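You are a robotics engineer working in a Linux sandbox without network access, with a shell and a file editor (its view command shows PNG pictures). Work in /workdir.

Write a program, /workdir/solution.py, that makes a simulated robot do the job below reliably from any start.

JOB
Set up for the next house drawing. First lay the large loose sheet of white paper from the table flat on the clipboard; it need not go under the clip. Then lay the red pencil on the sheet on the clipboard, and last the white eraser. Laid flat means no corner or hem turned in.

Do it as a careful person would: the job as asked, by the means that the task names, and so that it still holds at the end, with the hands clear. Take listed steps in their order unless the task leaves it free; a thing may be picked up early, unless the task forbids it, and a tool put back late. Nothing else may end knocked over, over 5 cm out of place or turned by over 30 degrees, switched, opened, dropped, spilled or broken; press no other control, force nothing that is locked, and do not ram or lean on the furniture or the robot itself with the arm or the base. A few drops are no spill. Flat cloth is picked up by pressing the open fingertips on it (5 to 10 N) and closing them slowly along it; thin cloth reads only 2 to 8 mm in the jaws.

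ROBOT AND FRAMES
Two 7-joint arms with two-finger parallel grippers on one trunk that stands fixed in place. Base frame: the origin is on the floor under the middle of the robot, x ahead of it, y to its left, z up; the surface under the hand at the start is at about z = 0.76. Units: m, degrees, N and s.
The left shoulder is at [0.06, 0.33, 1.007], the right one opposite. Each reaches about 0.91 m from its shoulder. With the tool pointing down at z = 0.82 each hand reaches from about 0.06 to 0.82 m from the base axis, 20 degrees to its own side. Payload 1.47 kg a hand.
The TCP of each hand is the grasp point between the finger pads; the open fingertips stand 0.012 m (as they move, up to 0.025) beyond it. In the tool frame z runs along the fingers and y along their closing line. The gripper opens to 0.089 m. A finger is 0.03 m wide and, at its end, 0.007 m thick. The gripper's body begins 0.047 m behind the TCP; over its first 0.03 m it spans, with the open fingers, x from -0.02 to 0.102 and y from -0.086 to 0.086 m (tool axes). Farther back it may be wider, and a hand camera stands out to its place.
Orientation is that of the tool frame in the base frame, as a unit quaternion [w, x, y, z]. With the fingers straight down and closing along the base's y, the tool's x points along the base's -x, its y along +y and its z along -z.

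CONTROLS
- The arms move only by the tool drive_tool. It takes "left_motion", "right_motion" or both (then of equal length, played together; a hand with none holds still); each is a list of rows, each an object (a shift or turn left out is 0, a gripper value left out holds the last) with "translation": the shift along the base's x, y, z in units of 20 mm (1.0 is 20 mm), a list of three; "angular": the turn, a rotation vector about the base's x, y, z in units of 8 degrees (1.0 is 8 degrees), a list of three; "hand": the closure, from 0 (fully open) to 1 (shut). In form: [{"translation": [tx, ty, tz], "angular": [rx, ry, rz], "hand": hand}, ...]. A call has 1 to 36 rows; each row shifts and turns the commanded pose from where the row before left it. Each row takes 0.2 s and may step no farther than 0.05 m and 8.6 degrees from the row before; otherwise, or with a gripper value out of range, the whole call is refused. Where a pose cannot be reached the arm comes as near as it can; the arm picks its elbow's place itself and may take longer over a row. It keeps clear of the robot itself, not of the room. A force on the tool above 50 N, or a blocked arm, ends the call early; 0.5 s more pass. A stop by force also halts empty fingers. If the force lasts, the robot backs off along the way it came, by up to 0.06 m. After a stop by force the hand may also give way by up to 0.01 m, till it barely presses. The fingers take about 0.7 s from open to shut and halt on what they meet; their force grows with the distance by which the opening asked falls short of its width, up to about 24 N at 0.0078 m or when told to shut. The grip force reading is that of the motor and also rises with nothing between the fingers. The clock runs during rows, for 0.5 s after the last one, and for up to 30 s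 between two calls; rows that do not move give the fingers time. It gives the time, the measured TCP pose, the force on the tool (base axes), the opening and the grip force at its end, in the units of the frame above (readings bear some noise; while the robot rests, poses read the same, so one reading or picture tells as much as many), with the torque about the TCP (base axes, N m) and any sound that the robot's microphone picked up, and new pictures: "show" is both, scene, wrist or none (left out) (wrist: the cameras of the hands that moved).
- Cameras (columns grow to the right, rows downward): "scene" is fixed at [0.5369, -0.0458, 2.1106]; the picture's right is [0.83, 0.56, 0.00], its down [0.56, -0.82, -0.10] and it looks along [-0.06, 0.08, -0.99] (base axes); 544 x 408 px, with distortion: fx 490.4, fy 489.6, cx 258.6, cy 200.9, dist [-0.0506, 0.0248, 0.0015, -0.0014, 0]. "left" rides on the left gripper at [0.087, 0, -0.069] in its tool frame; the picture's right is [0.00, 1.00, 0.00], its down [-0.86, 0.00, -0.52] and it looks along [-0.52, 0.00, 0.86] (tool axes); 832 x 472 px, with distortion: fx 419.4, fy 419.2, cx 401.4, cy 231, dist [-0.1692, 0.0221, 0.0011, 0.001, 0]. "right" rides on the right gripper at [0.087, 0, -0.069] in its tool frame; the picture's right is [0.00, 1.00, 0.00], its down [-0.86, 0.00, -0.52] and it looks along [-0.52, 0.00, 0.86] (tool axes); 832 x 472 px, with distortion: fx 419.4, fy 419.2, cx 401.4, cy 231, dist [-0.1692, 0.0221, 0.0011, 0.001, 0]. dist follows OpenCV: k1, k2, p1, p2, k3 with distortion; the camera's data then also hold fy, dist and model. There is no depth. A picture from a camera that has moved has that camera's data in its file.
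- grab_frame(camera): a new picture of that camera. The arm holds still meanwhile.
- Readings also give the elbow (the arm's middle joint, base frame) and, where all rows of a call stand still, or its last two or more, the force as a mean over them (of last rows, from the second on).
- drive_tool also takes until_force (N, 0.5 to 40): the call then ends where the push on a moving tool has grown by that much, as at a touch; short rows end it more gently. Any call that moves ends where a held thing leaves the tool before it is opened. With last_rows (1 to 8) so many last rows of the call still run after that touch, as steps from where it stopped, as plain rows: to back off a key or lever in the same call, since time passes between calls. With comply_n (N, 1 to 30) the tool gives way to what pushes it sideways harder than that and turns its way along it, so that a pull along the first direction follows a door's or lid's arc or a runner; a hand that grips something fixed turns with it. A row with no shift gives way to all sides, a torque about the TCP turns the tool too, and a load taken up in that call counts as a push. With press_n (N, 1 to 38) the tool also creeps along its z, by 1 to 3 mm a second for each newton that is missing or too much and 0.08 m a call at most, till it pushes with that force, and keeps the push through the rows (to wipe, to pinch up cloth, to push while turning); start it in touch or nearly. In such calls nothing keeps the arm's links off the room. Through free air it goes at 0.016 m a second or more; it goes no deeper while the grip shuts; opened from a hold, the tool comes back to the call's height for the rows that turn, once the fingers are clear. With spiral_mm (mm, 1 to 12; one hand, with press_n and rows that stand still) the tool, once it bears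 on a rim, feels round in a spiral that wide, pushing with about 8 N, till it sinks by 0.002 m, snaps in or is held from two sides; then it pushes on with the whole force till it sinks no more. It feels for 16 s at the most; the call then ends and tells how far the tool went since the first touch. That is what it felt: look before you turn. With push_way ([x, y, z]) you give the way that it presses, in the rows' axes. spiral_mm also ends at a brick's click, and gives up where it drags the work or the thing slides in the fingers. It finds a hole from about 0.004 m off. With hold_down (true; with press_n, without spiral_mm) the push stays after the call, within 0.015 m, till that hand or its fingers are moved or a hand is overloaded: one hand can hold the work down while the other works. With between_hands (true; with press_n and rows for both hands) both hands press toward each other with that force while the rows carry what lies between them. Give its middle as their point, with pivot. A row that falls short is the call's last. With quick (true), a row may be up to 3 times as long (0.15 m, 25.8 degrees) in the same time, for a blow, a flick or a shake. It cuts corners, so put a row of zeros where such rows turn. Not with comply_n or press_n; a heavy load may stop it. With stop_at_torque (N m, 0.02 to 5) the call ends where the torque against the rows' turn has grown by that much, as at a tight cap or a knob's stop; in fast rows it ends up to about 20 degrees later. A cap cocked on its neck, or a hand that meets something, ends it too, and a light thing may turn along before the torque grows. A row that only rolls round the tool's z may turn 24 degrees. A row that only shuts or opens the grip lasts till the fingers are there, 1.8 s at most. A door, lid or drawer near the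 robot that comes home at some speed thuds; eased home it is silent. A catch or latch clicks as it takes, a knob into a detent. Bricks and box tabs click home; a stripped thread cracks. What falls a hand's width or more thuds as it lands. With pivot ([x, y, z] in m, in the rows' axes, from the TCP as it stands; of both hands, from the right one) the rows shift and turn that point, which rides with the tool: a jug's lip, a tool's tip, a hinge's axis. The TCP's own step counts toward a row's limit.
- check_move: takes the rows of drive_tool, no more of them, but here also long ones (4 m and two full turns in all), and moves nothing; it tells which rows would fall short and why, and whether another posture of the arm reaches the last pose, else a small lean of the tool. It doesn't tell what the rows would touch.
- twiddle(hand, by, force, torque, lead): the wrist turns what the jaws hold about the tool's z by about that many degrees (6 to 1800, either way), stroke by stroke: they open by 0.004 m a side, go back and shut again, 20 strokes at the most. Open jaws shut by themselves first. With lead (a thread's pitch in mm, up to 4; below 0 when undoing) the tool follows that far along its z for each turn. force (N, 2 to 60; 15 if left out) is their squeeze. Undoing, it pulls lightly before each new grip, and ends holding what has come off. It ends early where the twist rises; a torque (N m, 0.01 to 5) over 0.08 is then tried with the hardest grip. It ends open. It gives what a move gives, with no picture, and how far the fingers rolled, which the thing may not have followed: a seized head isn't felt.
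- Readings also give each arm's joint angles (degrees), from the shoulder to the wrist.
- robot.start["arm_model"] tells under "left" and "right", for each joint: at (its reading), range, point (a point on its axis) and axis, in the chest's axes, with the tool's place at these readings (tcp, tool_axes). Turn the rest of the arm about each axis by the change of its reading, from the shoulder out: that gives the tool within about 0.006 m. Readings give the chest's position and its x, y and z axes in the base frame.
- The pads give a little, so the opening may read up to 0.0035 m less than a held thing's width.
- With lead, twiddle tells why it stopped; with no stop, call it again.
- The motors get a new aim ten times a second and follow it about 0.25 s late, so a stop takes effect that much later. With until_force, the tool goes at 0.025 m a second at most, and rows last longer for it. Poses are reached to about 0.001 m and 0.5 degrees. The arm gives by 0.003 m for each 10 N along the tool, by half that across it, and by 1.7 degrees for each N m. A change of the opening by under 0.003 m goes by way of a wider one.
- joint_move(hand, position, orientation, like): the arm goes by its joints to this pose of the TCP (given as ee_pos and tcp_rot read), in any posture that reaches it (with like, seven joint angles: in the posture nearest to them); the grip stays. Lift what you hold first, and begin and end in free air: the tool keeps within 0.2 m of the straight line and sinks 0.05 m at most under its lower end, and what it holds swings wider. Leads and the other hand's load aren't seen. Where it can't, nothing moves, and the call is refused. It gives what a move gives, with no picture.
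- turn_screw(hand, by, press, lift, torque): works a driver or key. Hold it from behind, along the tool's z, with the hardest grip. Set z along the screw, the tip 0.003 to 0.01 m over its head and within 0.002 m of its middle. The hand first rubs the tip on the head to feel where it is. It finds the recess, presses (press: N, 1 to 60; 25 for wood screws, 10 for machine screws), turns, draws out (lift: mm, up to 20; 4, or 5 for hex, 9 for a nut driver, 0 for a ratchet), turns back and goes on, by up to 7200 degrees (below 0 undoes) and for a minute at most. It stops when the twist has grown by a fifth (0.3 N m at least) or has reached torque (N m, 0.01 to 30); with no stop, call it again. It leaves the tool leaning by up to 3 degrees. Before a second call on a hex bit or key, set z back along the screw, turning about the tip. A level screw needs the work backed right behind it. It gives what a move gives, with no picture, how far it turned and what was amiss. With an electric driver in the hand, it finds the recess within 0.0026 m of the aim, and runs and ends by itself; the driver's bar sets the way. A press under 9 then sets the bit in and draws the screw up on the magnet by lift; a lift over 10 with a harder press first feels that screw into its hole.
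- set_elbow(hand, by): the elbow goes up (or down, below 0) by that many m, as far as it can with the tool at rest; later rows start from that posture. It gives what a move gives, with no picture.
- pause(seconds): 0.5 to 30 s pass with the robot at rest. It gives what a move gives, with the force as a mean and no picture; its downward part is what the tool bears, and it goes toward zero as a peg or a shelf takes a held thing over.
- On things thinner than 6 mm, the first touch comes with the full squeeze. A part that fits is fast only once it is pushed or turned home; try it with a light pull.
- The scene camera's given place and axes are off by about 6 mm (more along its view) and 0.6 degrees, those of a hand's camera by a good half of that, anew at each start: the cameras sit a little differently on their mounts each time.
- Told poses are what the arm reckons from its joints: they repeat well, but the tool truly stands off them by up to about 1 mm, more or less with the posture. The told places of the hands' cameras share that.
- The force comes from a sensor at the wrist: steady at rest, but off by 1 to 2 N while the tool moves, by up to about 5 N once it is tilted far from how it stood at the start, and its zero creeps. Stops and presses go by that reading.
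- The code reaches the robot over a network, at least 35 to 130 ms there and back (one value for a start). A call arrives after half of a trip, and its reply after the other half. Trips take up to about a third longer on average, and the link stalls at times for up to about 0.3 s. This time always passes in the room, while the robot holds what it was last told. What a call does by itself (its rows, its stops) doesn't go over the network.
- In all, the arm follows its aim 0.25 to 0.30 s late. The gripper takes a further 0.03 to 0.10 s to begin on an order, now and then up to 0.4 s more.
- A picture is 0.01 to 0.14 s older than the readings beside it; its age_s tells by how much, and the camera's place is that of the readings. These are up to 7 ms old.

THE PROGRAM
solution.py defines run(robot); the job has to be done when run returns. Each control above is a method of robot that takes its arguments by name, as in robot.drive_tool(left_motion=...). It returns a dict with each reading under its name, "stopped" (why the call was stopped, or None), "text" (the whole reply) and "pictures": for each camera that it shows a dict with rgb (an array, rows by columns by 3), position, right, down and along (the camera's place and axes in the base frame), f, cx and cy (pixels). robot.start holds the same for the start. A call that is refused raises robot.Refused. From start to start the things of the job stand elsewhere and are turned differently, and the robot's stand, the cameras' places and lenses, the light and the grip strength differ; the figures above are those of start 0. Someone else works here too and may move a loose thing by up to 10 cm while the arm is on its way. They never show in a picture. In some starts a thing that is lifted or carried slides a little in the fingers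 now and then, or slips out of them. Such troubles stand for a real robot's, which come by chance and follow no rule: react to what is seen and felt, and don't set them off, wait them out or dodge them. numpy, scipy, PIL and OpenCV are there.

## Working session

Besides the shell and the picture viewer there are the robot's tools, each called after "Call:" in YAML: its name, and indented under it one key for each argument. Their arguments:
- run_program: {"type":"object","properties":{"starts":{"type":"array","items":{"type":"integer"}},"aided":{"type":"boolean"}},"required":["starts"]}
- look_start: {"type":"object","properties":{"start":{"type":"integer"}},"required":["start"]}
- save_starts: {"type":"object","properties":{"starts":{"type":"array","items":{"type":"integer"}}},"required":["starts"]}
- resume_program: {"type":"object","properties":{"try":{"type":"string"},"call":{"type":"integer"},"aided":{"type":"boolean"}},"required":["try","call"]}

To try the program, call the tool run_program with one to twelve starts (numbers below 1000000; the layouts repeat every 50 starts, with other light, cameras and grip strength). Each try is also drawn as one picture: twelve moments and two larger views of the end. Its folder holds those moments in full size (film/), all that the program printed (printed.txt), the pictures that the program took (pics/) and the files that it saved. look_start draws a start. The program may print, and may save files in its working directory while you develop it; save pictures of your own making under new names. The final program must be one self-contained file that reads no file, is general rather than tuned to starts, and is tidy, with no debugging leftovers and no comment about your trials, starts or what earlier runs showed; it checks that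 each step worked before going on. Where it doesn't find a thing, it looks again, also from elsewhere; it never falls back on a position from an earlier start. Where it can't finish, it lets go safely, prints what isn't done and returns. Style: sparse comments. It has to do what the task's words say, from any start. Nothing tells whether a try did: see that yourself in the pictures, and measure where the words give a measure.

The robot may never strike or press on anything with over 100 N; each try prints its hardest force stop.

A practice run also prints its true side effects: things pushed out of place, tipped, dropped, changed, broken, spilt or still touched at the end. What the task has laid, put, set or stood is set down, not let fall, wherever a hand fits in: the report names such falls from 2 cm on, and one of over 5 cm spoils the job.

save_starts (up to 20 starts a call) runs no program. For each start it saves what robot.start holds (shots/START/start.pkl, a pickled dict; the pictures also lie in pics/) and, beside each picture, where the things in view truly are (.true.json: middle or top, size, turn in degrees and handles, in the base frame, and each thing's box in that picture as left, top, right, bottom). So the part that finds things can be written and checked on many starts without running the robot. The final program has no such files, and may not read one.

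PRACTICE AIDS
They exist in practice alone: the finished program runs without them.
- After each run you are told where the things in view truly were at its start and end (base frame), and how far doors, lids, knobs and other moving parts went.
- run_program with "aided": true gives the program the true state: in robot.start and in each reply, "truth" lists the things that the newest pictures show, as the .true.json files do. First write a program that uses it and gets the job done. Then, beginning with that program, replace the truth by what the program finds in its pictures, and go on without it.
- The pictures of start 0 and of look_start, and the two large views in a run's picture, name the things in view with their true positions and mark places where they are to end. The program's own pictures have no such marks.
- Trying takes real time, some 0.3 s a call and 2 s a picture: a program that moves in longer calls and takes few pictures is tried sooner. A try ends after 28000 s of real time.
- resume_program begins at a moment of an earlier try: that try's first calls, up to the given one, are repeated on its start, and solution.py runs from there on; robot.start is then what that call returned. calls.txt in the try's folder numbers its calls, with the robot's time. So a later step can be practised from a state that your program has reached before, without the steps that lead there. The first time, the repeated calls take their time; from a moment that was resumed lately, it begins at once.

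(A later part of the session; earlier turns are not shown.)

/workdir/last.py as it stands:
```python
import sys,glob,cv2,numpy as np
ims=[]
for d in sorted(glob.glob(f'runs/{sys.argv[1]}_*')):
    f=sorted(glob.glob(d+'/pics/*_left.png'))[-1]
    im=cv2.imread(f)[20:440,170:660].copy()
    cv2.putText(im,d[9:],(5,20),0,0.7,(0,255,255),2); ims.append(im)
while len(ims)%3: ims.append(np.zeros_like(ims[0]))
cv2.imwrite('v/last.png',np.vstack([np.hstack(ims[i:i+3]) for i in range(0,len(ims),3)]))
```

Call:
run_program:
  starts: [40,41,42,43,44]

```text
start 40: the program ran to its end; ended at 317 s after 183 calls; force stops 0; side effects: none; picture: runs/038_start40/film.png
truly, at the start (base frame, m): scrap paper sheet middle [0.43, -0.291, 0.76], its own corners [[0.323, -0.438, 0.76], [0.533, -0.441, 0.76], [0.536, -0.144, 0.76], [0.326, -0.141, 0.76]], 100% lying open; clipboard top [0.477, -0.04, 0.763], turned 2.0 degrees; two B pencil middle [0.252, 0.24, 0.764], turned 87.0 degrees; eraser middle [0.337, 0.291, 0.766], turned 8.0 degrees; clipboard middle [0.454, -0.037, 0.764], turned 2.0 degrees; wire clip middle [0.339, -0.04, 0.766], turned to -0.8 degrees (shut -1.0, open 75.0); pencil pot middle [0.529, 0.257, 0.81], turned -90.0 degrees; long ruler middle [0.66, -0.04, 0.761], turned 88.0 degrees; instrument drawer middle [0.397, -0.05, 0.659], slid to 0.0 (shut 0.0, open 0.32); art brush middle [0.722, -0.07, 0.765], turned -87.0 degrees; colour pencil middle [0.622, -0.45, 0.764], turned -2.0 degrees; tumbler middle [0.807, -0.25, 0.806], turned -90.0 degrees
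truly, at the end (base frame, m): scrap paper sheet middle [0.475, -0.038, 0.764], its own corners [[0.626, -0.138, 0.763], [0.62, 0.072, 0.763], [0.324, 0.063, 0.771], [0.33, -0.147, 0.77]], 100% lying open; clipboard top [0.477, -0.04, 0.763], turned 2.0 degrees; two B pencil middle [0.511, -0.045, 0.767], turned 91.0 degrees; eraser middle [0.449, -0.046, 0.769], turned 91.0 degrees; hard pencil middle [0.422, -0.55, 0.764], turned -8.0 degrees; soft pencil middle [0.417, -0.585, 0.764], turned 3.0 degrees; clipboard middle [0.454, -0.037, 0.764], turned 2.0 degrees; wire clip middle [0.339, -0.04, 0.765], turned to -0.8 degrees (shut -1.0, open 75.0); colour pencil middle [0.612, -0.485, 0.764], turned 1.0 degrees; colour pencil middle [0.632, -0.446, 0.764], turned -6.0 degrees; long ruler middle [0.66, -0.04, 0.761], turned 88.0 degrees; eraser drawer middle [0.397, -0.457, 0.659], slid to 0.0 (shut 0.0, open 0.32); pencil pot middle [0.529, 0.257, 0.81], turned -90.0 degrees; art brush middle [0.722, -0.07, 0.765], turned -87.0 degrees
truly, parts that move: wire clip turns from -1 (shut) to 75 (open) degrees: -0.8 at the start, -0.8 to -0.8 on the way, -0.8 at the end; instrument drawer slides from 0 (shut) to 320 (open) mm: 0 at the start, 0 to 0 on the way, 0 at the end; lamp head turns from -25 (shut) to 20 (open) degrees: 0 at the start, 0 to 0 on the way, 0 at the end; ink pad lid turns from 0 (shut) to 172 (open) degrees: 172 at the start, 172 to 172 on the way, 172 at the end; eraser drawer slides from 0 (shut) to 320 (open) mm: 0 at the start, 0 to 0 on the way, 0 at the end; shavings drawer slides from 0 (shut) to 50 (open) mm: 0 at the start, 0 to 0 on the way, 0 at the end; lamp switch turns from -10 (shut) to 10 (open) degrees: 10 at the start, 10 to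 10 on the way, 10 at the end

start 41: the program ran to its end; ended at 504 s after 308 calls; force stops 0; side effects: none; picture: runs/038_start41/film.png
truly, at the start (base frame, m): scrap paper sheet middle [0.63, -0.39, 0.76], its own corners [[0.523, -0.537, 0.76], [0.733, -0.54, 0.76], [0.737, -0.243, 0.76], [0.527, -0.24, 0.76]], 100% lying open; clipboard top [0.495, -0.015, 0.763], turned -179.0 degrees; two B pencil middle [0.63, 0.316, 0.764], turned 39.0 degrees; eraser middle [0.415, 0.283, 0.766], turned -142.0 degrees; clipboard middle [0.518, -0.018, 0.764], turned -179.0 degrees; wire clip middle [0.633, -0.018, 0.765], turned to -0.8 degrees (shut -1.0, open 75.0); pencil pot middle [0.772, 0.157, 0.81], turned -90.0 degrees
truly, at the end (base frame, m): scrap paper sheet middle [0.631, -0.415, 0.76], its own corners [[0.482, -0.311, 0.76], [0.483, -0.521, 0.76], [0.78, -0.519, 0.76], [0.779, -0.309, 0.76]], 100% lying open; clipboard top [0.495, -0.015, 0.763], turned -179.0 degrees; two B pencil middle [0.63, 0.316, 0.764], turned 39.0 degrees; eraser middle [0.415, 0.283, 0.766], turned -142.0 degrees; hard pencil middle [0.665, -0.65, 0.764], turned -8.0 degrees; soft pencil middle [0.66, -0.685, 0.764], turned 3.0 degrees; colour pencil middle [0.865, -0.55, 0.764], turned -2.0 degrees; wire clip middle [0.633, -0.018, 0.765], turned to -0.8 degrees (shut -1.0, open 75.0); colour pencil middle [0.855, -0.585, 0.764], turned 1.0 degrees; clipboard middle [0.518, -0.018, 0.764], turned -179.0 degrees; long ruler middle [0.903, -0.14, 0.761], turned 88.0 degrees; art brush middle [0.965, -0.17, 0.765], turned -87.0 degrees; shavings drawer middle [0.816, -0.815, 0.781], slid to 0.0 (shut 0.0, open 0.05); paint box middle [1.006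, -0.51, 0.766], turned -90.0 degrees
truly, parts that move: wire clip turns from -1 (shut) to 75 (open) degrees: -0.8 at the start, -0.8 to -0.8 on the way, -0.8 at the end; lamp head turns from -25 (shut) to 20 (open) degrees: 0 at the start, 0 to 0 on the way, 0 at the end; shavings drawer slides from 0 (shut) to 50 (open) mm: 0 at the start, 0 to 0 on the way, 0 at the end
Not laid: sheet, pencil, eraser (the sheet does not lie square on the clipboard)

start 42: the program ran to its end; ended at 265 s after 155 calls; force stops 0; side effects: none; picture: runs/038_start42/film.png
truly, at the start (base frame, m): scrap paper sheet middle [0.43, -0.29, 0.76], its own corners [[0.324, -0.438, 0.76], [0.534, -0.44, 0.76], [0.537, -0.143, 0.76], [0.327, -0.141, 0.76]], 100% lying open; clipboard top [0.539, 0.033, 0.763], turned 92.0 degrees; two B pencil middle [0.381, 0.359, 0.764], turned -18.0 degrees; eraser middle [0.367, 0.147, 0.766], turned -76.0 degrees; pencil pot middle [0.593, 0.257, 0.81], turned -90.0 degrees; wire clip middle [0.538, -0.105, 0.766], turned to -0.8 degrees (shut -1.0, open 75.0); clipboard middle [0.536, 0.01, 0.764], turned 92.0 degrees; lamp switch middle [0.518, 0.557, 0.793], turned to 10.0 degrees (shut -10.0, open 10.0); broad set square middle [0.759, 0.319, 0.761], turned -82.0 degrees; drawing lamp middle [0.55, 0.585, 0.922], turned -90.0 degrees; long ruler middle [0.724, -0.04, 0.761], turned 88.0 degrees; art brush middle [0.786, -0.07, 0.765], turned -87.0 degrees
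truly, at the end (base frame, m): scrap paper sheet middle [0.535, 0.032, 0.764], its own corners [[0.43, -0.117, 0.768], [0.64, -0.116, 0.77], [0.64, 0.181, 0.763], [0.43, 0.18, 0.763]], 100% lying open; clipboard top [0.539, 0.033, 0.763], turned 92.0 degrees; two B pencil middle [0.563, 0.032, 0.767], turned 90.0 degrees; eraser middle [0.505, 0.03, 0.769], turned -91.0 degrees; hard pencil middle [0.486, -0.55, 0.764], turned -8.0 degrees; clipboard middle [0.536, 0.01, 0.764], turned 92.0 degrees; soft pencil middle [0.481, -0.585, 0.764], turned 3.0 degrees; wire clip middle [0.538, -0.105, 0.765], turned to -0.8 degrees (shut -1.0, open 75.0); pencil pot middle [0.593, 0.257, 0.81], turned -90.0 degrees; colour pencil middle [0.686, -0.45, 0.764], turned -2.0 degrees; colour pencil middle [0.676, -0.485, 0.764], turned 1.0 degrees; long ruler middle [0.724, -0.04, 0.761], turned 88.0 degrees
truly, parts that move: wire clip turns from -1 (shut) to 75 (open) degrees: -0.8 at the start, -0.8 to -0.8 on the way, -0.8 at the end; lamp switch turns from -10 (shut) to 10 (open) degrees: 10 at the start, 10 to 10 on the way, 10 at the end; lamp head turns from -25 (shut) to 20 (open) degrees: 0 at the start, 0 to 0 on the way, 0 at the end; ink pad lid turns from 0 (shut) to 172 (open) degrees: 172 at the start, 172 to 172 on the way, 172 at the end; shavings drawer slides from 0 (shut) to 50 (open) mm: 0 at the start, 0 to 0 on the way, 0 at the end

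start 43: the program ran to its end; ended at 265 s after 155 calls; force stops 0; side effects: none; picture: runs/038_start43/film.png
truly, at the start (base frame, m): scrap paper sheet middle [0.48, -0.241, 0.76], its own corners [[0.373, -0.388, 0.76], [0.583, -0.391, 0.76], [0.587, -0.094, 0.76], [0.377, -0.091, 0.76]], 100% lying open; clipboard top [0.453, 0.016, 0.763], turned -8.0 degrees; two B pencil middle [0.365, 0.252, 0.764], turned -137.0 degrees; eraser middle [0.46, 0.271, 0.766], turned 145.0 degrees; pencil pot middle [0.592, 0.307, 0.81], turned -90.0 degrees; clipboard middle [0.43, 0.023, 0.764], turned -8.0 degrees; wire clip middle [0.317, 0.041, 0.766], turned to -0.8 degrees (shut -1.0, open 75.0); lamp head middle [0.6, 0.614, 1.061], turned to 0.0 degrees (shut -25.0, open 20.0)
truly, at the end (base frame, m): scrap paper sheet middle [0.45, 0.019, 0.765], its own corners [[0.584, -0.104, 0.763], [0.609, 0.105, 0.763], [0.318, 0.142, 0.763], [0.289, -0.066, 0.766]], 100% lying open; clipboard top [0.452, 0.016, 0.763], turned -8.0 degrees; two B pencil middle [0.492, 0.013, 0.768], turned -95.0 degrees; eraser middle [0.416, 0.024, 0.769], turned 172.0 degrees; hard pencil middle [0.485, -0.5, 0.764], turned -8.0 degrees; clipboard middle [0.43, 0.023, 0.764], turned -8.0 degrees; soft pencil middle [0.48, -0.535, 0.764], turned 3.0 degrees; colour pencil middle [0.675, -0.435, 0.764], turned 1.0 degrees; colour pencil middle [0.685, -0.4, 0.764], turned -2.0 degrees; long ruler middle [0.723, 0.01, 0.761], turned 88.0 degrees; pencil pot middle [0.592, 0.307, 0.81], turned -90.0 degrees
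truly, parts that move: wire clip turns from -1 (shut) to 75 (open) degrees: -0.8 at the start, -0.8 to -0.8 on the way, -0.8 at the end; lamp head turns from -25 (shut) to 20 (open) degrees: 0 at the start, 0 to 0 on the way, 0 at the end; shavings drawer slides from 0 (shut) to 50 (open) mm: 0 at the start, 0 to 0 on the way, 0 at the end; lamp switch turns from -10 (shut) to 10 (open) degrees: 10 at the start, 10 to 10 on the way, 10 at the end; tin lid turns from 0 (shut) to 110 (open) degrees: -0 at the start, -0 to -0 on the way, -0 at the end

start 44: the program ran to its end; ended at 237 s after 137 calls; force stops 0; side effects: none; picture: runs/038_start44/film.png
truly, at the start (base frame, m): scrap paper sheet middle [0.43, -0.29, 0.76], its own corners [[0.323, -0.437, 0.76], [0.533, -0.44, 0.76], [0.537, -0.143, 0.76], [0.327, -0.14, 0.76]], 100% lying open; clipboard top [0.372, 0.025, 0.763], turned 3.0 degrees; two B pencil middle [0.361, 0.44, 0.764], turned -174.0 degrees; eraser middle [0.245, 0.217, 0.766], turned 121.0 degrees; clipboard middle [0.349, 0.028, 0.764], turned 3.0 degrees; wire clip middle [0.234, 0.023, 0.765], turned to -0.8 degrees (shut -1.0, open 75.0); lamp head middle [0.55, 0.564, 1.061], turned to 0.0 degrees (shut -25.0, open 20.0); pencil pot middle [0.657, 0.297, 0.81], turned -90.0 degrees; lamp switch middle [0.518, 0.557, 0.793], turned to 10.0 degrees (shut -10.0, open 10.0)
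truly, at the end (base frame, m): scrap paper sheet middle [0.372, 0.03, 0.764], its own corners [[0.22, 0.13, 0.768], [0.227, -0.079, 0.77], [0.524, -0.07, 0.763], [0.517, 0.14, 0.763]], 100% lying open; clipboard top [0.372, 0.025, 0.763], turned 3.0 degrees; two B pencil middle [0.408, 0.028, 0.767], turned -88.0 degrees; eraser middle [0.346, 0.03, 0.769], turned 92.0 degrees; clipboard middle [0.349, 0.028, 0.764], turned 3.0 degrees; hard pencil middle [0.55, -0.51, 0.764], turned -8.0 degrees; wire clip middle [0.234, 0.023, 0.765], turned to -0.8 degrees (shut -1.0, open 75.0); soft pencil middle [0.545, -0.545, 0.764], turned 3.0 degrees
truly, parts that move: wire clip turns from -1 (shut) to 75 (open) degrees: -0.8 at the start, -0.8 to -0.8 on the way, -0.8 at the end; lamp head turns from -25 (shut) to 20 (open) degrees: 0 at the start, 0 to 0 on the way, 0 at the end; lamp switch turns from -10 (shut) to 10 (open) degrees: 10 at the start, 10 to 10 on the way, 10 at the end; shavings drawer slides from 0 (shut) to 50 (open) mm: 0 at the start, 0 to 0 on the way, 0 at the end
```

```bash
cd /workdir && ls && ls runs | tail -20 && cat build.sh && wc -l p_*.py && python3 last.py 038
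```

```text
__pycache__
aided.py
bowstat.py
brief.sh
build.sh
ds.py
e2.py
e3.py
e4.py
e5.py
ee.py
ev.py
fp.py
h_edge.py
h_lean.py
h_reach.py
h_slip.py
h_txt.py
kink.py
last.py
lay.py
lg.sh
lib.py
main.py
odd.sh
old_motion.py
p_head.py
p_motion.py
p_vision.py
pics
pp.py
pv.py
runs
sheet.py
shots
show.py
solution.py
st.py
st2.py
start0
t_at.py
t_er.py
t_grasp.py
t_hold.py
t_pic.py
tr.py
v
vb.sh
034_start33
034_start34
035_start35
035_start36
035_start37
035_start38
035_start39
036_start35
036_start39
037_start126
037_start35
037_start56
037_start82
037_start85
037_start89
038_start40
038_start41
038_start42
038_start43
038_start44
cd /workdir; cat p_head.py p_vision.py p_motion.py > main.py
case $1 in
 truth) cp aided.py solution.py;;
 spy) sed 's/^USE_TRUTH=True/USE_TRUTH=False/' aided.py > solution.py;;
 final) cp main.py solution.py;;
esac
python3 -c "import main"
  102 p_head.py
  644 p_motion.py
  299 p_vision.py
 1045 total
```

```bash
cd /workdir && cat p_head.py p_motion.py
```

```text
"""Lay the sheet flat on the clipboard, then the red pencil and the eraser on it.

Pinching would crease the paper, so the right hand only bows it into a low arch,
and the left hand slips a finger under the arch and carries the sheet by its edge.
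"""
from contextlib import suppress
from dataclasses import dataclass, replace
from functools import cached_property
from itertools import product

import cv2
import numpy as np
from scipy.ndimage import map_coordinates, maximum_filter, maximum_filter1d, uniform_filter
from scipy.spatial.transform import Rotation

DESK_Z = 0.76
SHEET_SIZE = (0.297, 0.210)
BOARD_SIZE = (0.348, 0.232)
BOARD_THICKNESS = 0.003
CLIP_SIZE, CLIP_FROM_MIDDLE = (0.05, 0.11), 0.131
PENCIL_SIZE = (0.122, 0.008)
ERASER_SIZE = (0.042, 0.020)
POT_RADIUS, POT_HEIGHT = 0.041, 0.10
LAMP_RADIUS = 0.07

LEFT_SHOULDER = np.array([0.06, 0.33])
POSTURE = [50, -20, -20, 120, -8, 80, -150]
FULL_GAP, EMPTY_GAP = 0.089, 0.0005
FINGER_WIDTH, FINGER_THICKNESS = 0.03, 0.007
FINGERTIP = 0.0255  # beyond the TCP, with the fingers nearly shut
CAMERA_IN_TOOL = np.array([0.087, 0.0, -0.069])
CAMERA_PITCH = 31.0


class Unfinished(Exception):
    """A step of the job cannot be done."""


# ---------------------------------------------------------------- geometry

def heading(angle):
    return np.array([np.cos(np.radians(angle)), np.sin(np.radians(angle))])


def wrap(angle, period):
    return (angle + period / 2) % period - period / 2


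def at_height(point, height):
    return np.array([point[0], point[1], DESK_Z + height])


@dataclass
class Shape:
    """A rectangle on the desk, grown all round by a radius."""
    centre: np.ndarray
    angle: float = 0.0
    size: tuple = (0.0, 0.0)
    radius: float = 0.0
    score: float = 0.0

    @property
    def axes(self):
        return np.array([heading(self.angle), heading(self.angle + 90)])

    def world(self, points):
        return self.centre + np.asarray(points) @ self.axes

    def local(self, points):
        return (np.asarray(points) - self.centre) @ self.axes.T

    def distance(self, points):
        beyond = np.abs(self.local(points)) - np.array(self.size) / 2
        outside = np.linalg.norm(np.maximum(beyond, 0), axis=-1)
        return outside + np.minimum(beyond.max(axis=-1), 0) - self.radius

    def corners(self):
        return self.world(np.array([[1, 1], [-1, 1], [-1, -1], [1, -1]]) * self.size / 2)

    def outline(self):
        if self.radius:
            return self.centre + self.radius * heading(np.arange(0, 360, 10)).T
        ends = self.corners()
        return np.vstack([np.linspace(a, b, 20) for a, b in zip(ends, np.roll(ends, 1, 0))])

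    def clearance(self, others):
        return min((min(self.distance(other.outline()).min(), other.distance(self.centre))
                    for other in others), default=1.0)

    def toward(self, goal, share):
        return replace(self, centre=self.centre + share * (goal.centre - self.centre),
                       angle=self.angle + share * (goal.angle - self.angle))


def misfit(shape, other):
    """Shift and turn between two places of a thing."""
    return np.linalg.norm(shape.centre - other.centre), abs(wrap(shape.angle - other.angle, 180))


WORK_AREA = Shape(np.array([0.5, 0.0]), 0.0, (0.76, 1.4))


# ---------------------------------------------------------------- arms

def tool_rotation(yaw, lean=(0.0, 0.0, 0.0)):
    """Fingers down, turned by yaw, then leant by a level rotation vector (degrees)."""
    return (Rotation.from_rotvec(lean, degrees=True)
            * Rotation.from_euler("z", yaw, degrees=True) * Rotation.from_quat([0, 1, 0, 0]))


class Arm:
    def __init__(self, robot, side):
        self.robot, self.side, self.state = robot, side, robot.start
        self.sign = 1 if side == "left" else -1

    @property
    def position(self):
        return np.array(self.state[self.side + "_ee_pos"], float)

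    @property
    def rotation(self):
        return Rotation.from_quat(np.roll(self.state[self.side + "_tcp_rot"], -1))

    @property
    def gap(self):
        return self.state[self.side + "_finger_gap"]

    @property
    def height(self):
        return self.position[2] - DESK_Z

    def attitude(self):
        """Yaw and lean, with the yaw counted the way that this wrist is free to turn."""
        _, _, z, w = (self.rotation * tool_rotation(0).inv()).as_quat()
        middle = 90 * self.sign
        yaw = middle + wrap(2 * np.degrees(np.arctan2(z, w)) - middle, 360)
        return yaw, (self.rotation * tool_rotation(yaw).inv()).as_rotvec(degrees=True)

    def line(self, position, yaw=None, lean=None, step=0.04, turn=7.5, count=1):
        start, (yaw0, lean0) = self.position, self.attitude()
        shift = np.asarray(position) - start
        roll = 0.0 if yaw is None else yaw - yaw0
        tip = np.zeros(3) if lean is None else np.asarray(lean) - lean0
        count = int(np.ceil(max(count, np.linalg.norm(shift) / step,
                                np.hypot(roll, np.linalg.norm(tip)) / turn)))
        return [(start + s * shift, tool_rotation(yaw0 + s * roll, lean0 + s * tip))
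                for s in np.arange(1, count + 1) / count]

    def rows(self, poses):
        before = [(self.position, self.rotation)] + poses
        return [{"translation": ((p - p0) / 0.02).tolist(),
                 "angular": ((r * r0.inv()).as_rotvec(degrees=True) / 8).tolist()}
                for (p0, r0), (p, r) in zip(before, poses)]

    def follow(self, poses, gap=None, **options):
        """Run through the poses, easing the fingers to gap. False if it was stopped."""
        rows = self.rows(poses)
        if gap is not None:
            for row, width in zip(rows, np.linspace(self.gap, gap, len(rows) + 1)[1:]):
                row["hand"] = float(np.clip(1 - width / FULL_GAP, 0, 1))
        for first in range(0, len(rows), 36):
            motion = {self.side + "_motion": rows[first:first + 36]}
            self.state = self.robot.drive_tool(**motion, **options)
            if self.state["stopped"]:
                return False
        return True

    def move(self, position, yaw=None, lean=None, gap=None, step=0.04, count=1, **options):
        return self.follow(self.line(position, yaw, lean, step, count=count), gap, **options)

    def rise(self, height, step=0.03):
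        return self.height >= height - 0.005 or self.move(at_height(self.position, height), step=step)

    def reach(self, position, yaw, lean=(0.0, 0.0, 0.0), gap=None, step=0.04):
        """Move through free air and tell whether the tool got there."""
        for _ in range(2):
            if not self.move(position, yaw, lean, gap, step):
                return False
            twist = (self.rotation * tool_rotation(yaw, lean).inv()).magnitude()
            if np.linalg.norm(self.position - position) < 0.002 and twist < 0.03:
                return True
        return False

    def can_reach(self, poses):
        """Whether the arm could run through these (position, yaw, lean) one after another."""
        path = self.line(*poses[0], step=0.1, turn=30)
        path += [(position, tool_rotation(yaw, lean)) for position, yaw, lean in poses[1:]]
        reply = self.robot.check_move(**{self.side + "_motion": self.rows(path)})
        return "fall short" not in reply["text"]

    def touch(self, depth, force=2.5):
        """Go down by this much at most and tell whether something was felt."""
        return not self.move(self.position - [0, 0, depth], step=0.004, until_force=force)

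    def set_down(self, height):
        """Come down to this height, or to where a light touch is felt twice, and ease off."""
        before = np.inf
        while height + 0.0035 < self.height < before - 0.001:
            before = self.height
            poses = self.line(at_height(self.position, max(height, before - 0.05)), step=0.0015)
            lowest, rotation = poses[-1]
            self.follow(poses + [(lowest + [0, 0, 0.0015], rotation)], until_force=1, last_rows=1)

    def glide(self, shift, turn=0.0):
        """Slide and turn the fingertips, keeping them pressed down."""
        poses = self.line(self.position + np.append(shift, 0), self.attitude()[0] + turn,
                          step=0.01, turn=6, count=3)
        return self.follow(poses, press_n=4)

    def press(self, point, yaw, force=4, **options):
        """Set the open fingertips on a flat thing."""
        self.rise(0.15)
        return (self.reach(at_height(point, 0.15), yaw, gap=FULL_GAP)
                and self.reach(at_height(point, 0.07), yaw)
                and not self.touch(0.04, 8) and self.touch(0.025)
                and self.move(self.position, count=2, press_n=force, **options))

    def view(self):
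        return View(self.robot.grab_frame(camera=self.side)["pictures"][self.side])

    def hover(self, spot, height=0.44):
        """Aim the camera at a spot from above, well clear of the desk's things."""
        eye = at_height([np.clip(spot[0] - 0.08, 0.22, 0.40),
                         np.clip(spot[1], *((0.0, 0.28) if self.sign > 0 else (-0.46, -0.24)))],
                        height)
        ahead = np.degrees(np.arctan2(spot[0] - eye[0], height)) + 3
        lean = (0.0, np.clip(CAMERA_PITCH - ahead, -10, 25), 0.0)
        rotation = tool_rotation(0, lean)
        place = eye - rotation.apply(CAMERA_IN_TOOL)
        twist = (self.rotation * rotation.inv()).magnitude()
        if np.linalg.norm(place - self.position) > 0.03 or twist > 0.1 or self.gap < FULL_GAP - 0.005:
            self.rise(0.15)
            self.move(place, 0, lean, FULL_GAP)
        joints = self.state[self.side + "_joint angles"]
        if joints[6] > 0 or joints[0] < -90:
            self.unwind()
            self.move(place, 0, lean, FULL_GAP)

    def unwind(self):
        """Take up the plain posture, far from anything that the arm might swing against."""
        place = at_height([0.3, 0.25 * self.sign - 0.07], 0.36)
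        self.move(place)
        with suppress(self.robot.Refused):
            self.state = self.robot.joint_move(hand=self.side, position=place.tolist(),
                                               orientation=[0, 0, 1, 0], like=POSTURE)


# ---------------------------------------------------------------- the job

THINGS = ("sheet", "clipboard", "pencil", "eraser", "pot", "lamp")
SURVEY = [(0.60, -0.46), (0.48, -0.32), (0.30, 0.28), (0.60, 0.26), (0.46, 0.03)]

ARCH_FROM_EDGE, ARCH_HEIGHT = 0.15, 0.013
ARCH_SLACKS = (0.0095, 0.013, 0.017)  # the more slack, the likelier a dent
SCOOP_TILT, SCOOP_GAP, SCOOP_DEPTH = 50.0, 0.045, 0.017
DRAG_HEIGHT, RELEASE_HEIGHT = 0.045, 0.014
SHEET_TOLERANCES = ((0.008, 2), (0.012, 4), (0.022, 6))  # shift and turn, eased after each nudge
HOLDS = {"pencil": [(offset, 0) for offset in np.linspace(-0.039, 0.039, 7)],
         "eraser": [(0, 0), (0, 90)]}  # shift along the thing and turn against it
TILTS = (0, -7, 7, -14, 14, -20, 20, -27, 27)
FINGER_ROOM, CARRY_HEIGHT = 0.013, 0.022


def clip_of(board):
    return Shape(board.world([-CLIP_FROM_MIDDLE, 0]), board.angle, CLIP_SIZE)


def sheet_goal(board, sheet):
    """The sheet squarely on the board, its foot just inside the end away from the clip.

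    A sheet that already lies in front of the clip stays there, as it would not slide over it."""
    along = (BOARD_SIZE[0] - SHEET_SIZE[0]) / 2 - 0.004
    before_clip = (SHEET_SIZE[0] + CLIP_SIZE[0]) / 2 - CLIP_FROM_MIDDLE
    if board.distance(sheet.centre) < 0 and board.local(sheet.centre)[0] > before_clip - 0.003:
        along = before_clip + 0.002
    return replace(sheet, centre=board.world([along, 0]),
                   angle=sheet.angle + wrap(board.angle - sheet.angle, 180))


def edge_of(sheet, quarter, offset):
    """A place along one of the sheet's four edges, facing outward."""
    turned = Shape(sheet.centre, sheet.angle + 90 * quarter)
    return replace(turned, centre=turned.world([SHEET_SIZE[quarter % 2] / 2, offset]))


def scoop_pose(edge, depth, height, gap=SCOOP_GAP):
    """The tilted hand with its lower fingertip depth under an edge and height over the desk."""
    yaw = edge.angle - 90
    lean = np.append(-SCOOP_TILT * heading(yaw), 0)
    rotation = tool_rotation(yaw, lean)
    pad = rotation.apply([0, gap / 2, FINGERTIP])
    lowest = rotation.apply([0, gap / 2 + FINGER_THICKNESS, FINGERTIP])
    return at_height(edge.world([-depth, 0]) - pad[:2], height - lowest[2]), yaw, lean


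@dataclass
class Grasp:
    """Where the fingertips meet on the desk, and how the hand stands over them.

    It tilts only about its closing line, so that both fingers reach down to the desk."""
    point: np.ndarray
    yaw: float
    tilt: float = 0.0
    width: float = FULL_GAP

    @property
    def gap(self):
        return min(self.width + 2 * FINGER_ROOM, FULL_GAP)

    @property
    def fingers(self):
        return Shape(self.point, self.yaw, (FINGER_WIDTH, self.gap + 2 * FINGER_THICKNESS))

    @property
    def wrist(self):
        return Shape(self.under(0.28), radius=0.065)

    @property
    def outline(self):
        """What the hand and its camera cover up to the pot's height."""
        return [Shape(self.under(0.09), self.yaw, (0.05, 0.125 + self.gap / 2)),
                Shape(self.under(0.09) - 0.055 * heading(self.yaw), self.yaw, (0.11, 0.05))]

    def under(self, length):
        """The point of the desk under the hand's axis, this far up from the fingertips."""
        return self.point + length * np.sin(np.radians(self.tilt)) * heading(self.yaw)

    def pose(self, height):
        """The hand with the lowest corner of its fingertips at this height."""
        cosine, sine = np.abs(heading(self.tilt))
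        height += FINGERTIP * cosine + FINGER_WIDTH / 2 * sine
        lean = np.append(self.tilt * heading(self.yaw + 90), 0)
        return at_height(self.under(FINGERTIP), height), self.yaw, lean

    def resembles(self, other):
        return abs(self.yaw - other.yaw) < 10 and misfit(self.wrist, other.wrist)[0] < 0.02


class Job:
    def __init__(self, robot):
        self.left, self.right = Arm(robot, "left"), Arm(robot, "right")
        self.seen = {}
        self.carried, self.laid = set(), set()
        self.missed = []
        self.clutter = np.empty((0, 2))
        self.sheet_home = None

    # ------------------------------------------------------------ looking

    def look(self, spot, height=0.44):
        arm = self.right if spot[1] < -0.15 else self.left
        if arm is self.left and self.right.position[1] > -0.23:
            self.park_right()
        arm.hover(spot, height)
        return arm.view()

    def park_right(self):
        self.right.rise(0.15)
        self.right.move(at_height([0.38, min(self.right.position[1], -0.32)], 0.3), 0)

    def watch(self, spot):
        """Put the left hand where it sees a spot from the side and leaves room for the right."""
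        self.left.hover([spot[0], max(spot[1] + 0.3, 0)])

    def find(self, view, name):
        if name == "clipboard" and name in self.seen:
< truncated lines 367-460 >
...ll = self.known("pencil", "eraser") + [clip_of(board)], self.known("pot")

        def cost(option):
            spot, yaw = option
            tips = Grasp(sheet.world(spot), yaw).fingers
            hand = Grasp(goal.world(spot), yaw).outline
            inside = -max(place.distance(tips.corners()).max() for place in (sheet, board))
            room = min(tips.clearance(low), inside)
            return (np.linalg.norm(spot) + 1e-4 * abs(yaw - 30) + 20 * max(0.015 - room, 0)
                    + 20 * max(0.025 - min(part.clearance(tall) for part in hand), 0))

        yaws = wrap(sheet.angle + np.array([0, 90]) - 55, 180) + 55
        spot, yaw = min((((along, across), yaw) for along in np.arange(-0.1, 0.11, 0.025)
                         for across in np.arange(-0.06, 0.07, 0.03) for yaw in yaws), key=cost)
        if self.left.press(sheet.world(spot), yaw):
            self.left.glide(goal.world(spot) - sheet.world(spot), goal.angle - sheet.angle)
            self.seen["sheet"] = goal
        self.left.rise(0.15)

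    def choose_hold(self, sheet, goal, quarter):
        """Where along that edge to slip under the sheet and to grip it, and where to let it go."""
        half = SHEET_SIZE[1 - quarter % 2] / 2
        offsets = np.linspace(-1, 1, 13) * min(half - 0.035, 0.09)

        def hand_cost(hold, release):
            edges = [edge_of(sheet.toward(release, share), quarter, hold) for share in (0, 0.7, 1)]
            hands = [Shape(edge.world([0.1, 0.025]), edge.angle, (0.22, 0.165)) for edge in edges]
            room = min(hand.clearance(self.known("pot", "lamp")) for hand in hands)
            return 0.1 * abs(hold) + 0.3 * misfit(release, goal)[0] + max(0.015 - room, 0)

        def finger_cost(entry, hold):
            edge = edge_of(sheet, quarter, (entry + hold) / 2)
            finger = Shape(edge.world([0.02, 0]), edge.angle, (0.06, FINGER_WIDTH + abs(hold - entry)))
            # Bowed close to one of its sides, the paper would dent.
            return (0.02 * abs(hold - entry) + 0.3 * max(abs(entry) + 0.105 - half, 0)
                    + max(0.01 - finger.clearance(self.known("pencil", "eraser")), 0))

        aside = heading(edge_of(goal, quarter, 0).angle + 90)
        releases = [replace(goal, centre=goal.centre + shift * aside) for shift in (0, 0.015, 0.03)]
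        plans = [(min(offsets, key=lambda entry: finger_cost(entry, hold)), hold,
                  min(releases, key=lambda release: hand_cost(hold, release))) for hold in offsets]
        return min(plans, key=lambda plan: finger_cost(*plan[:2]) + hand_cost(*plan[1:]))

    def bow_sheet(self, edge):
        """Close the right hand on the sheet until its edge is seen to stand clear of the desk."""
        right, view = self.right, self.left.view()
        flat, start = view.edge_offset(edge), right.gap
        slope = (view.eye[2] - DESK_Z) / edge.local(view.eye[:2])[0]
        for slack in ARCH_SLACKS:
            right.move(right.position, gap=start - slack, count=3, press_n=4, hold_down=True)
            if slope * (flat - self.left.view().edge_offset(edge)) > ARCH_HEIGHT:
                return True
        return False

    def take_sheet(self, sheet, edge, hold, trust):
        """Bow the sheet with the right hand and take its raised edge with the left."""
        left, right = self.left, self.right
        middle = edge.world([-ARCH_FROM_EDGE, 0])
        self.watch(edge.world([-0.1, 0]))
        if not (right.press(middle, edge.angle - 180) and (self.sheet_is_at(sheet) or trust)):
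            return False
        under = (self.bow_sheet(edge)
                 and left.move(*scoop_pose(edge, -0.03, 0.12), gap=SCOOP_GAP)
                 and left.reach(*scoop_pose(edge, -0.012, 0.006), step=0.02)
                 and left.reach(*scoop_pose(edge, 0, 0.002), step=0.006)
                 and left.reach(*scoop_pose(edge, SCOOP_DEPTH, 0.002), step=0.004))
        right.move(right.position, gap=FULL_GAP, count=4, press_n=4, hold_down=True)
        if under:
            left.move(*scoop_pose(hold, SCOOP_DEPTH, 0.003), step=0.008)
            left.move(*scoop_pose(hold, SCOOP_DEPTH, 0.01, 0), gap=0, count=8)
        right.move(at_height(edge.world([-ARCH_FROM_EDGE - 0.03, 0]), 0.2))
        return under and left.gap > EMPTY_GAP

    def carry_sheet(self, sheet, goal, trust):
        left = self.left
        quarter = round((110 - sheet.angle) / 90)  # the edge that faces the left hand
        entry, hold, goal = self.choose_hold(sheet, goal, quarter)

        def pose(place, height):
            return scoop_pose(edge_of(place, quarter, hold), SCOOP_DEPTH, height, 0)

        held = self.take_sheet(sheet, edge_of(sheet, quarter, entry), edge_of(sheet, quarter, hold), trust)
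        place = sheet
        if held:
            self.carried.add("sheet")
            self.park_right()
            distance = max(np.linalg.norm(pose(goal, 0)[0] - pose(sheet, 0)[0]), 0.04)
            # It comes down over the last stretch, so that its tail is never pushed back.
            nearly = sheet.toward(goal, 1 - 0.04 / distance)
            arrived = (left.move(*pose(sheet, DRAG_HEIGHT), step=0.015)
                       and left.move(*pose(nearly, DRAG_HEIGHT), step=0.02)
                       and left.move(*pose(goal, RELEASE_HEIGHT), step=0.012))
            gone = np.linalg.norm((left.position - pose(sheet, 0)[0])[:2])
            place = goal if arrived else sheet.toward(goal, min(gone / distance, 1))
            if not arrived and left.gap > EMPTY_GAP:
                left.move(*pose(place, RELEASE_HEIGHT), step=0.012)
        self.seen["sheet"] = place
        if left.height < 0.1:
            opening = left.rotation.apply([0, (left.gap - 0.02) / 2, 0])
            left.move(left.position + opening, gap=0.02, count=4)
            away = np.append(0.03 * heading(place.angle + 90 * quarter), 0.004)
            left.move(left.position + away, step=0.008)
        left.rise(0.16)
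        self.right.rise(0.2)
        return held

    def lay_sheet(self):
        """Bring the sheet onto the clipboard, or make sure that it still lies there."""
        settled = int("sheet" in self.carried)
        nudges, failures, readied = 0, 0, False
        self.laid.discard("sheet")
        for _ in range(12):
            board, sheet = self.locate("clipboard"), self.locate("sheet")
            if self.sheet_home is None:
                self.sheet_home = sheet.centre
            goal = sheet_goal(board, sheet)
            shift, turn = misfit(sheet, goal)
            most_shift, most_turn = SHEET_TOLERANCES[min(settled + nudges, 2)]
            if shift < most_shift and turn < most_turn:
                self.laid.add("sheet")
                return
            loaded = settled and sheet.clearance(self.known("pencil", "eraser")) < 0
            if board.distance(sheet.centre) < 0 and turn < 25 and nudges < 4:
                self.nudge_sheet(sheet, goal)
                nudges += 1
            elif loaded:
                break
            elif turn > 22 or board.clearance([sheet]) < (0.016 if readied else 0.026):
                readied = self.ready_sheet(sheet, goal, failures > 1)
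                failures = 0 if readied else failures + 1
            else:
                failures = 0 if self.carry_sheet(sheet, goal, failures > 1) else failures + 1
                nudges = 0
        raise Unfinished("the sheet does not lie square on the clipboard")

    # ------------------------------------------------------------ pencil and eraser

    def choose_grasp(self, name, item):
        """The grasp in reach that keeps the hand clearest of what stands and lies around."""
        tall, lamps = self.known("pot", "lamp"), self.known("lamp")
        low = [shape for shape in self.known("clipboard", "pencil", "eraser")
               if shape is not item and shape.distance(item.centre) > 0]
        options = []
        for (offset, turn), tilt, half in product(HOLDS[name], TILTS, (-180, 0, 180)):
            yaw = wrap(item.angle + turn - 70, 180) + 70 + half
            grasp = Grasp(item.world([offset, 0]), yaw, tilt, item.size[0 if turn else 1])
            lowest = grasp.point + np.sign(tilt) * FINGER_WIDTH / 2 * heading(yaw)
            if -70 < yaw < 215 and np.linalg.norm(lowest - item.centre) < 0.042:
                lacking = [0.02 - part.clearance(tall) for part in grasp.outline]
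                lacking += [0.003 - grasp.fingers.clearance(low + tall),
                            0.005 - grasp.wrist.clearance(lamps),
                            0.065 - grasp.wrist.distance(LEFT_SHOULDER) / 2]
                cost = (0.2 * abs(offset) + 1e-4 * (abs(yaw - 70) + turn + 7 * abs(tilt))
                        + 2 * np.maximum(lacking, 0).sum()
                        + 0.012 * sum(map(grasp.resembles, self.missed)))
                options.append((cost, grasp))
        refused = []
        for _, grasp in sorted(options, key=lambda option: option[0]):
            if not any(map(grasp.resembles, refused)):
                if self.left.can_reach([grasp.pose(height) for height in (0.115, 0.05, -0.005)]):
                    return grasp
                refused.append(grasp)
        raise Unfinished(f"the {name} is out of reach")

    def aim(self, name, trust):
        """Bring the open hand over a thing and look again from there; gives the grasp, or None."""
        for attempt in range(3):
            item = self.seen[name]
            grasp = self.choose_grasp(name, item)
            self.left.reach(*grasp.pose(0.115), gap=FULL_GAP)
            close = self.find(self.left.view(), name)
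            if not close:
                return grasp if trust and not attempt else None
            self.seen[name] = close
            if np.all(np.less(misfit(item, close), (0.02, 12))):
                turn = wrap(close.angle - item.angle, 180)
                point = Shape(close.centre, item.angle + turn).world(item.local(grasp.point))
                return replace(grasp, point=point, yaw=grasp.yaw + turn)
            self.left.rise(0.18)
        return None

    def pick(self, grasp):
        """Close the fingers just over the desk and tell whether they hold the thing."""
        arm = self.left
        floor = grasp.pose(0)[0][2]
        if (arm.move(*grasp.pose(0.095), gap=grasp.gap, count=3) and arm.reach(*grasp.pose(0.06))
                and not arm.touch(arm.position[2] - floor - 0.016, 8)
                and arm.touch(0.026) and arm.position[2] < floor + 0.005):
            on_paper = self.seen["sheet"].distance(grasp.point) < 0.03
            arm.move(arm.position + [0, 0, 0.0023 if on_paper else 0.0013])
            arm.move(arm.position, gap=0, count=2)
            if 0.45 * grasp.width < arm.gap < grasp.width + 0.004:
                return True
            arm.move(arm.position, gap=max(grasp.gap, arm.gap + 0.01), count=3)
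        self.missed.append(grasp)
        arm.rise(0.14)
        return False

    def item_spot(self, name):
        """Where on the sheet a thing goes, and the hand's yaw there."""
        sheet = self.seen["sheet"]
        yaw = wrap(sheet.angle - 55, 90) + 55
        others = self.known("eraser" if name == "pencil" else "pencil")
        side = -1 if name == "pencil" else 1
        spots = Shape(sheet.centre, yaw).world([[0, 0.03 * side], [0, -0.03 * side], [0.05, 0.05],
                                                [-0.05, -0.05], [0.05, -0.05], [-0.05, 0.05]])
        room = [min(Shape(spot, yaw, (0.05, 0.055)).clearance(others), 0.02) for spot in spots]
        return spots[np.argmax(room)], yaw

    def carry_item(self, name, grasp):
        """Carry the held thing low over the desk, round the pot, and set it down."""
        arm, item = self.left, self.seen[name]
        spot, yaw = self.item_spot(name)
        offset = Shape(grasp.point, grasp.yaw).local(item.centre)
        route = [grasp, replace(grasp, point=Shape(spot, yaw).world(-offset), yaw=yaw)]
        for pot in self.known("pot"):
            points, yaws = np.linspace(grasp.point, route[-1].point, 12), np.linspace(grasp.yaw, yaw, 12)
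            path = [replace(grasp, point=point, yaw=angle) for point, angle in zip(points, yaws)]
            room = [pot.clearance(step.outline + [Shape(step.point, step.yaw, item.size)])
                    for step in path]
            if min(room) < min(0.025, room[0] - 0.003):
                front = min(pot.centre[0] - POT_RADIUS - 0.14, grasp.point[0])
                route[1:1] = [replace(grasp, point=np.array([front, grasp.point[1]])),
                              replace(grasp, point=np.array([front, spot[1]]), yaw=yaw)]
        held, level = arm.gap, arm.height + 0.002
        if self.seen["clipboard"].distance(grasp.point) > 0:
            level += BOARD_THICKNESS
        self.carried.add(name)
        for step in route:
            if not arm.move(*step.pose(CARRY_HEIGHT), step=0.025) or arm.gap < held / 2:
                break
        if arm.gap > EMPTY_GAP:
            arm.set_down(level)  # pressing on it would make the sheet creep
        arm.move(arm.position, gap=held + 0.016, count=5)
        self.seen[name] = replace(item, centre=arm.position[:2])
        arm.move(at_height(arm.position, 0.08), step=0.015)
        arm.rise(0.15)

    def lies_on_sheet(self, name):
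        self.laid.discard(name)
        if self.seen["sheet"].distance(self.locate(name).corners()).max() < -0.008:
            self.laid.add(name)
        return name in self.laid

    def lay_item(self, name):
        failures = 0
        for _ in range(8):
            if self.lies_on_sheet(name):
                return
            grasp = self.aim(name, failures > 0)
            failures += 1
            if grasp and self.pick(grasp):
                failures = 0
                self.carry_item(name, grasp)
                self.locate(name)
                self.lay_sheet()
        raise Unfinished(f"the {name} does not lie on the sheet")

    # ------------------------------------------------------------ all of it

    def run(self):
        self.survey()
        self.lay_sheet()
        for _ in range(3):
            self.lay_item("pencil")
            self.lay_item("eraser")
            if self.lies_on_sheet("pencil"):
                return
        raise Unfinished("the pencil does not stay on the sheet")

    def let_go(self):
        for arm in (self.left, self.right):
            if arm.height < 0.1 and arm.gap < 0.03:
                arm.touch(max(arm.height - FINGERTIP, 0) + 0.003)
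                arm.move(arm.position, gap=arm.gap + 0.02, count=5)
            arm.rise(0.2)


def run(robot):
    job = Job(robot)
    try:
        job.run()
    except (Unfinished, robot.Refused) as trouble:
        left_over = [name for name in ("sheet", "pencil", "eraser") if name not in job.laid]
        print(f"Not laid: {', '.join(left_over)} ({trouble})")
        with suppress(robot.Refused):
            job.let_go()
```

```bash
cd /workdir && sed -n 255,362p p_motion.py
```

```text
    def park_right(self):
        self.right.rise(0.15)
        self.right.move(at_height([0.38, min(self.right.position[1], -0.32)], 0.3), 0)

    def watch(self, spot):
        """Put the left hand where it sees a spot from the side and leaves room for the right."""
        self.left.hover([spot[0], max(spot[1] + 0.3, 0)])

    def find(self, view, name):
        if name == "clipboard" and name in self.seen:
            before = self.seen[name]
            board = view.clipboard_near(before)
            unmoved = board and np.all(np.less(misfit(board, before), (0.008, 2)))
            # It was measured best while it was still bare.
            return before if unmoved and "sheet" in self.carried else board
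        if name == "eraser":
            return view.eraser or view.eraser_on(view.sheet or self.seen["sheet"],
                                                 clip_of(self.seen["clipboard"]), self.known(name))
        return getattr(view, name)

    def survey(self):
        views = [self.look(spot, 0.47) for spot in SURVEY]
        for name in THINGS:
            found = [(shape.score - 0.3 * np.linalg.norm(shape.centre - view.middle), shape)
                     for view in views if (shape := getattr(view, name))]
            if found:
                self.seen[name] = max(found, key=lambda entry: entry[0])[1]
        self.clutter = np.vstack([view.clutter for view in views[:2]])
        for shape in self.known(*THINGS):
            self.clutter = self.clutter[shape.distance(self.clutter) > 0.012]

    def locate(self, name):
        """Look for a thing where it was last seen, then all over the desk."""
        places = [((x, y), 0.45) for x in (0.42, 0.58, 0.28)
                  for y in ((-0.32, 0.0, 0.28) if name == "sheet" else (0.28, 0.0, -0.32))]
        if name in self.seen:
            last = self.seen[name].centre
            places = [(last, 0.44), (last + [-0.08, -0.1], 0.36)] + places
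        for spot, height in places:
            shape = self.find(self.look(spot, height), name)
            if shape and np.linalg.norm(shape.centre - spot) > 0.06:
                shape = self.find(self.look(shape.centre), name) or shape
            if shape:
                self.seen[name] = shape
                return shape
        raise Unfinished(f"the {name} was not found")

    def known(self, *names):
        return [self.seen[name] for name in names if name in self.seen]

    def sheet_is_at(self, place):
        """Whether the left hand's camera sees the sheet there, past the right hand."""
        shape, seen, _ = self.left.view().fit_edges(place, 0.002, 0.07, slack=0.022)
        shift, turn = misfit(shape, place)
        return both_ways(seen) > 0.2 and shift < 0.024 and turn < 5

    # ------------------------------------------------------------ the sheet

    def plan_turn(self, sheet, goal):
        """A pivot near the sheet's first place and a turn about it that sweeps nothing away."""
        board = self.seen["clipboard"].outline()
        things = np.vstack([self.clutter, board]
                           + [shape.outline() for shape in self.known("pencil", "eraser", "pot")])
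        steps = np.arange(-0.1, 0.101, 0.01)
        shifts = np.stack(np.meshgrid(steps, steps), -1).reshape(-1, 1, 2)
        turn = goal.angle - sheet.angle
        plans = []
        for angle in (turn, turn - np.copysign(180, turn)):
            if abs(angle) < 115:
                sweep = [Shape(self.sheet_home, sheet.angle + part, SHEET_SIZE)
                         for part in np.linspace(0, angle, 20)]
                room = np.min([place.distance(things - shifts).min(1) for place in sweep], 0)
                margin = sweep[-1].distance(board - shifts).min(1)
                cost = (np.linalg.norm(shifts[:, 0], axis=1) + 1e-4 * abs(angle)
                        + 5 * np.maximum(0.015 - room, 0) + 3 * np.maximum(0.035 - margin, 0))
                plans.append((cost.min(), self.sheet_home + shifts[cost.argmin(), 0], angle))
        return min(plans, key=lambda plan: plan[0])[1:]

    def ready_sheet(self, sheet, goal, trust):
        """Slide the sheet clear of the clipboard and turn it square to it."""
        left, right, board = self.left, self.right, self.seen["clipboard"]
        pivot, turn = self.plan_turn(sheet, goal)
        if "sheet" not in self.carried and board.clearance([sheet]) < 0.004:
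            # The sheet's end may lie under the clipboard, which must not come along.
            left.press(board.centre + [0, 0.05], 90 if abs(board.axes[0, 1]) > 0.7 else 20,
                       force=3, hold_down=True)
        else:
            self.watch(sheet.centre)
        off_board = np.clip(0.06 - board.distance(sheet.centre), 0, 0.06)
        slid = (right.press(sheet.centre - [0, off_board], min(0.0, -turn))
                and right.glide(pivot - sheet.centre))
        left.rise(0.15)
        if slid:
            self.seen["sheet"] = sheet = replace(sheet, centre=pivot)
            self.watch(pivot)
            slid = self.sheet_is_at(sheet) or trust
        slid = slid and right.glide(np.zeros(2), turn)
        right.rise(0.15)
        return slid

    def nudge_sheet(self, sheet, goal):
        """Slide the sheet home with the fingertips, set beside whatever lies on it."""
        board = self.seen["clipboard"]
        low, tall = self.known("pencil", "eraser") + [clip_of(board)], self.known("pot")

        def cost(option):
            spot, yaw = option
            tips = Grasp(sheet.world(spot), yaw).fingers
```

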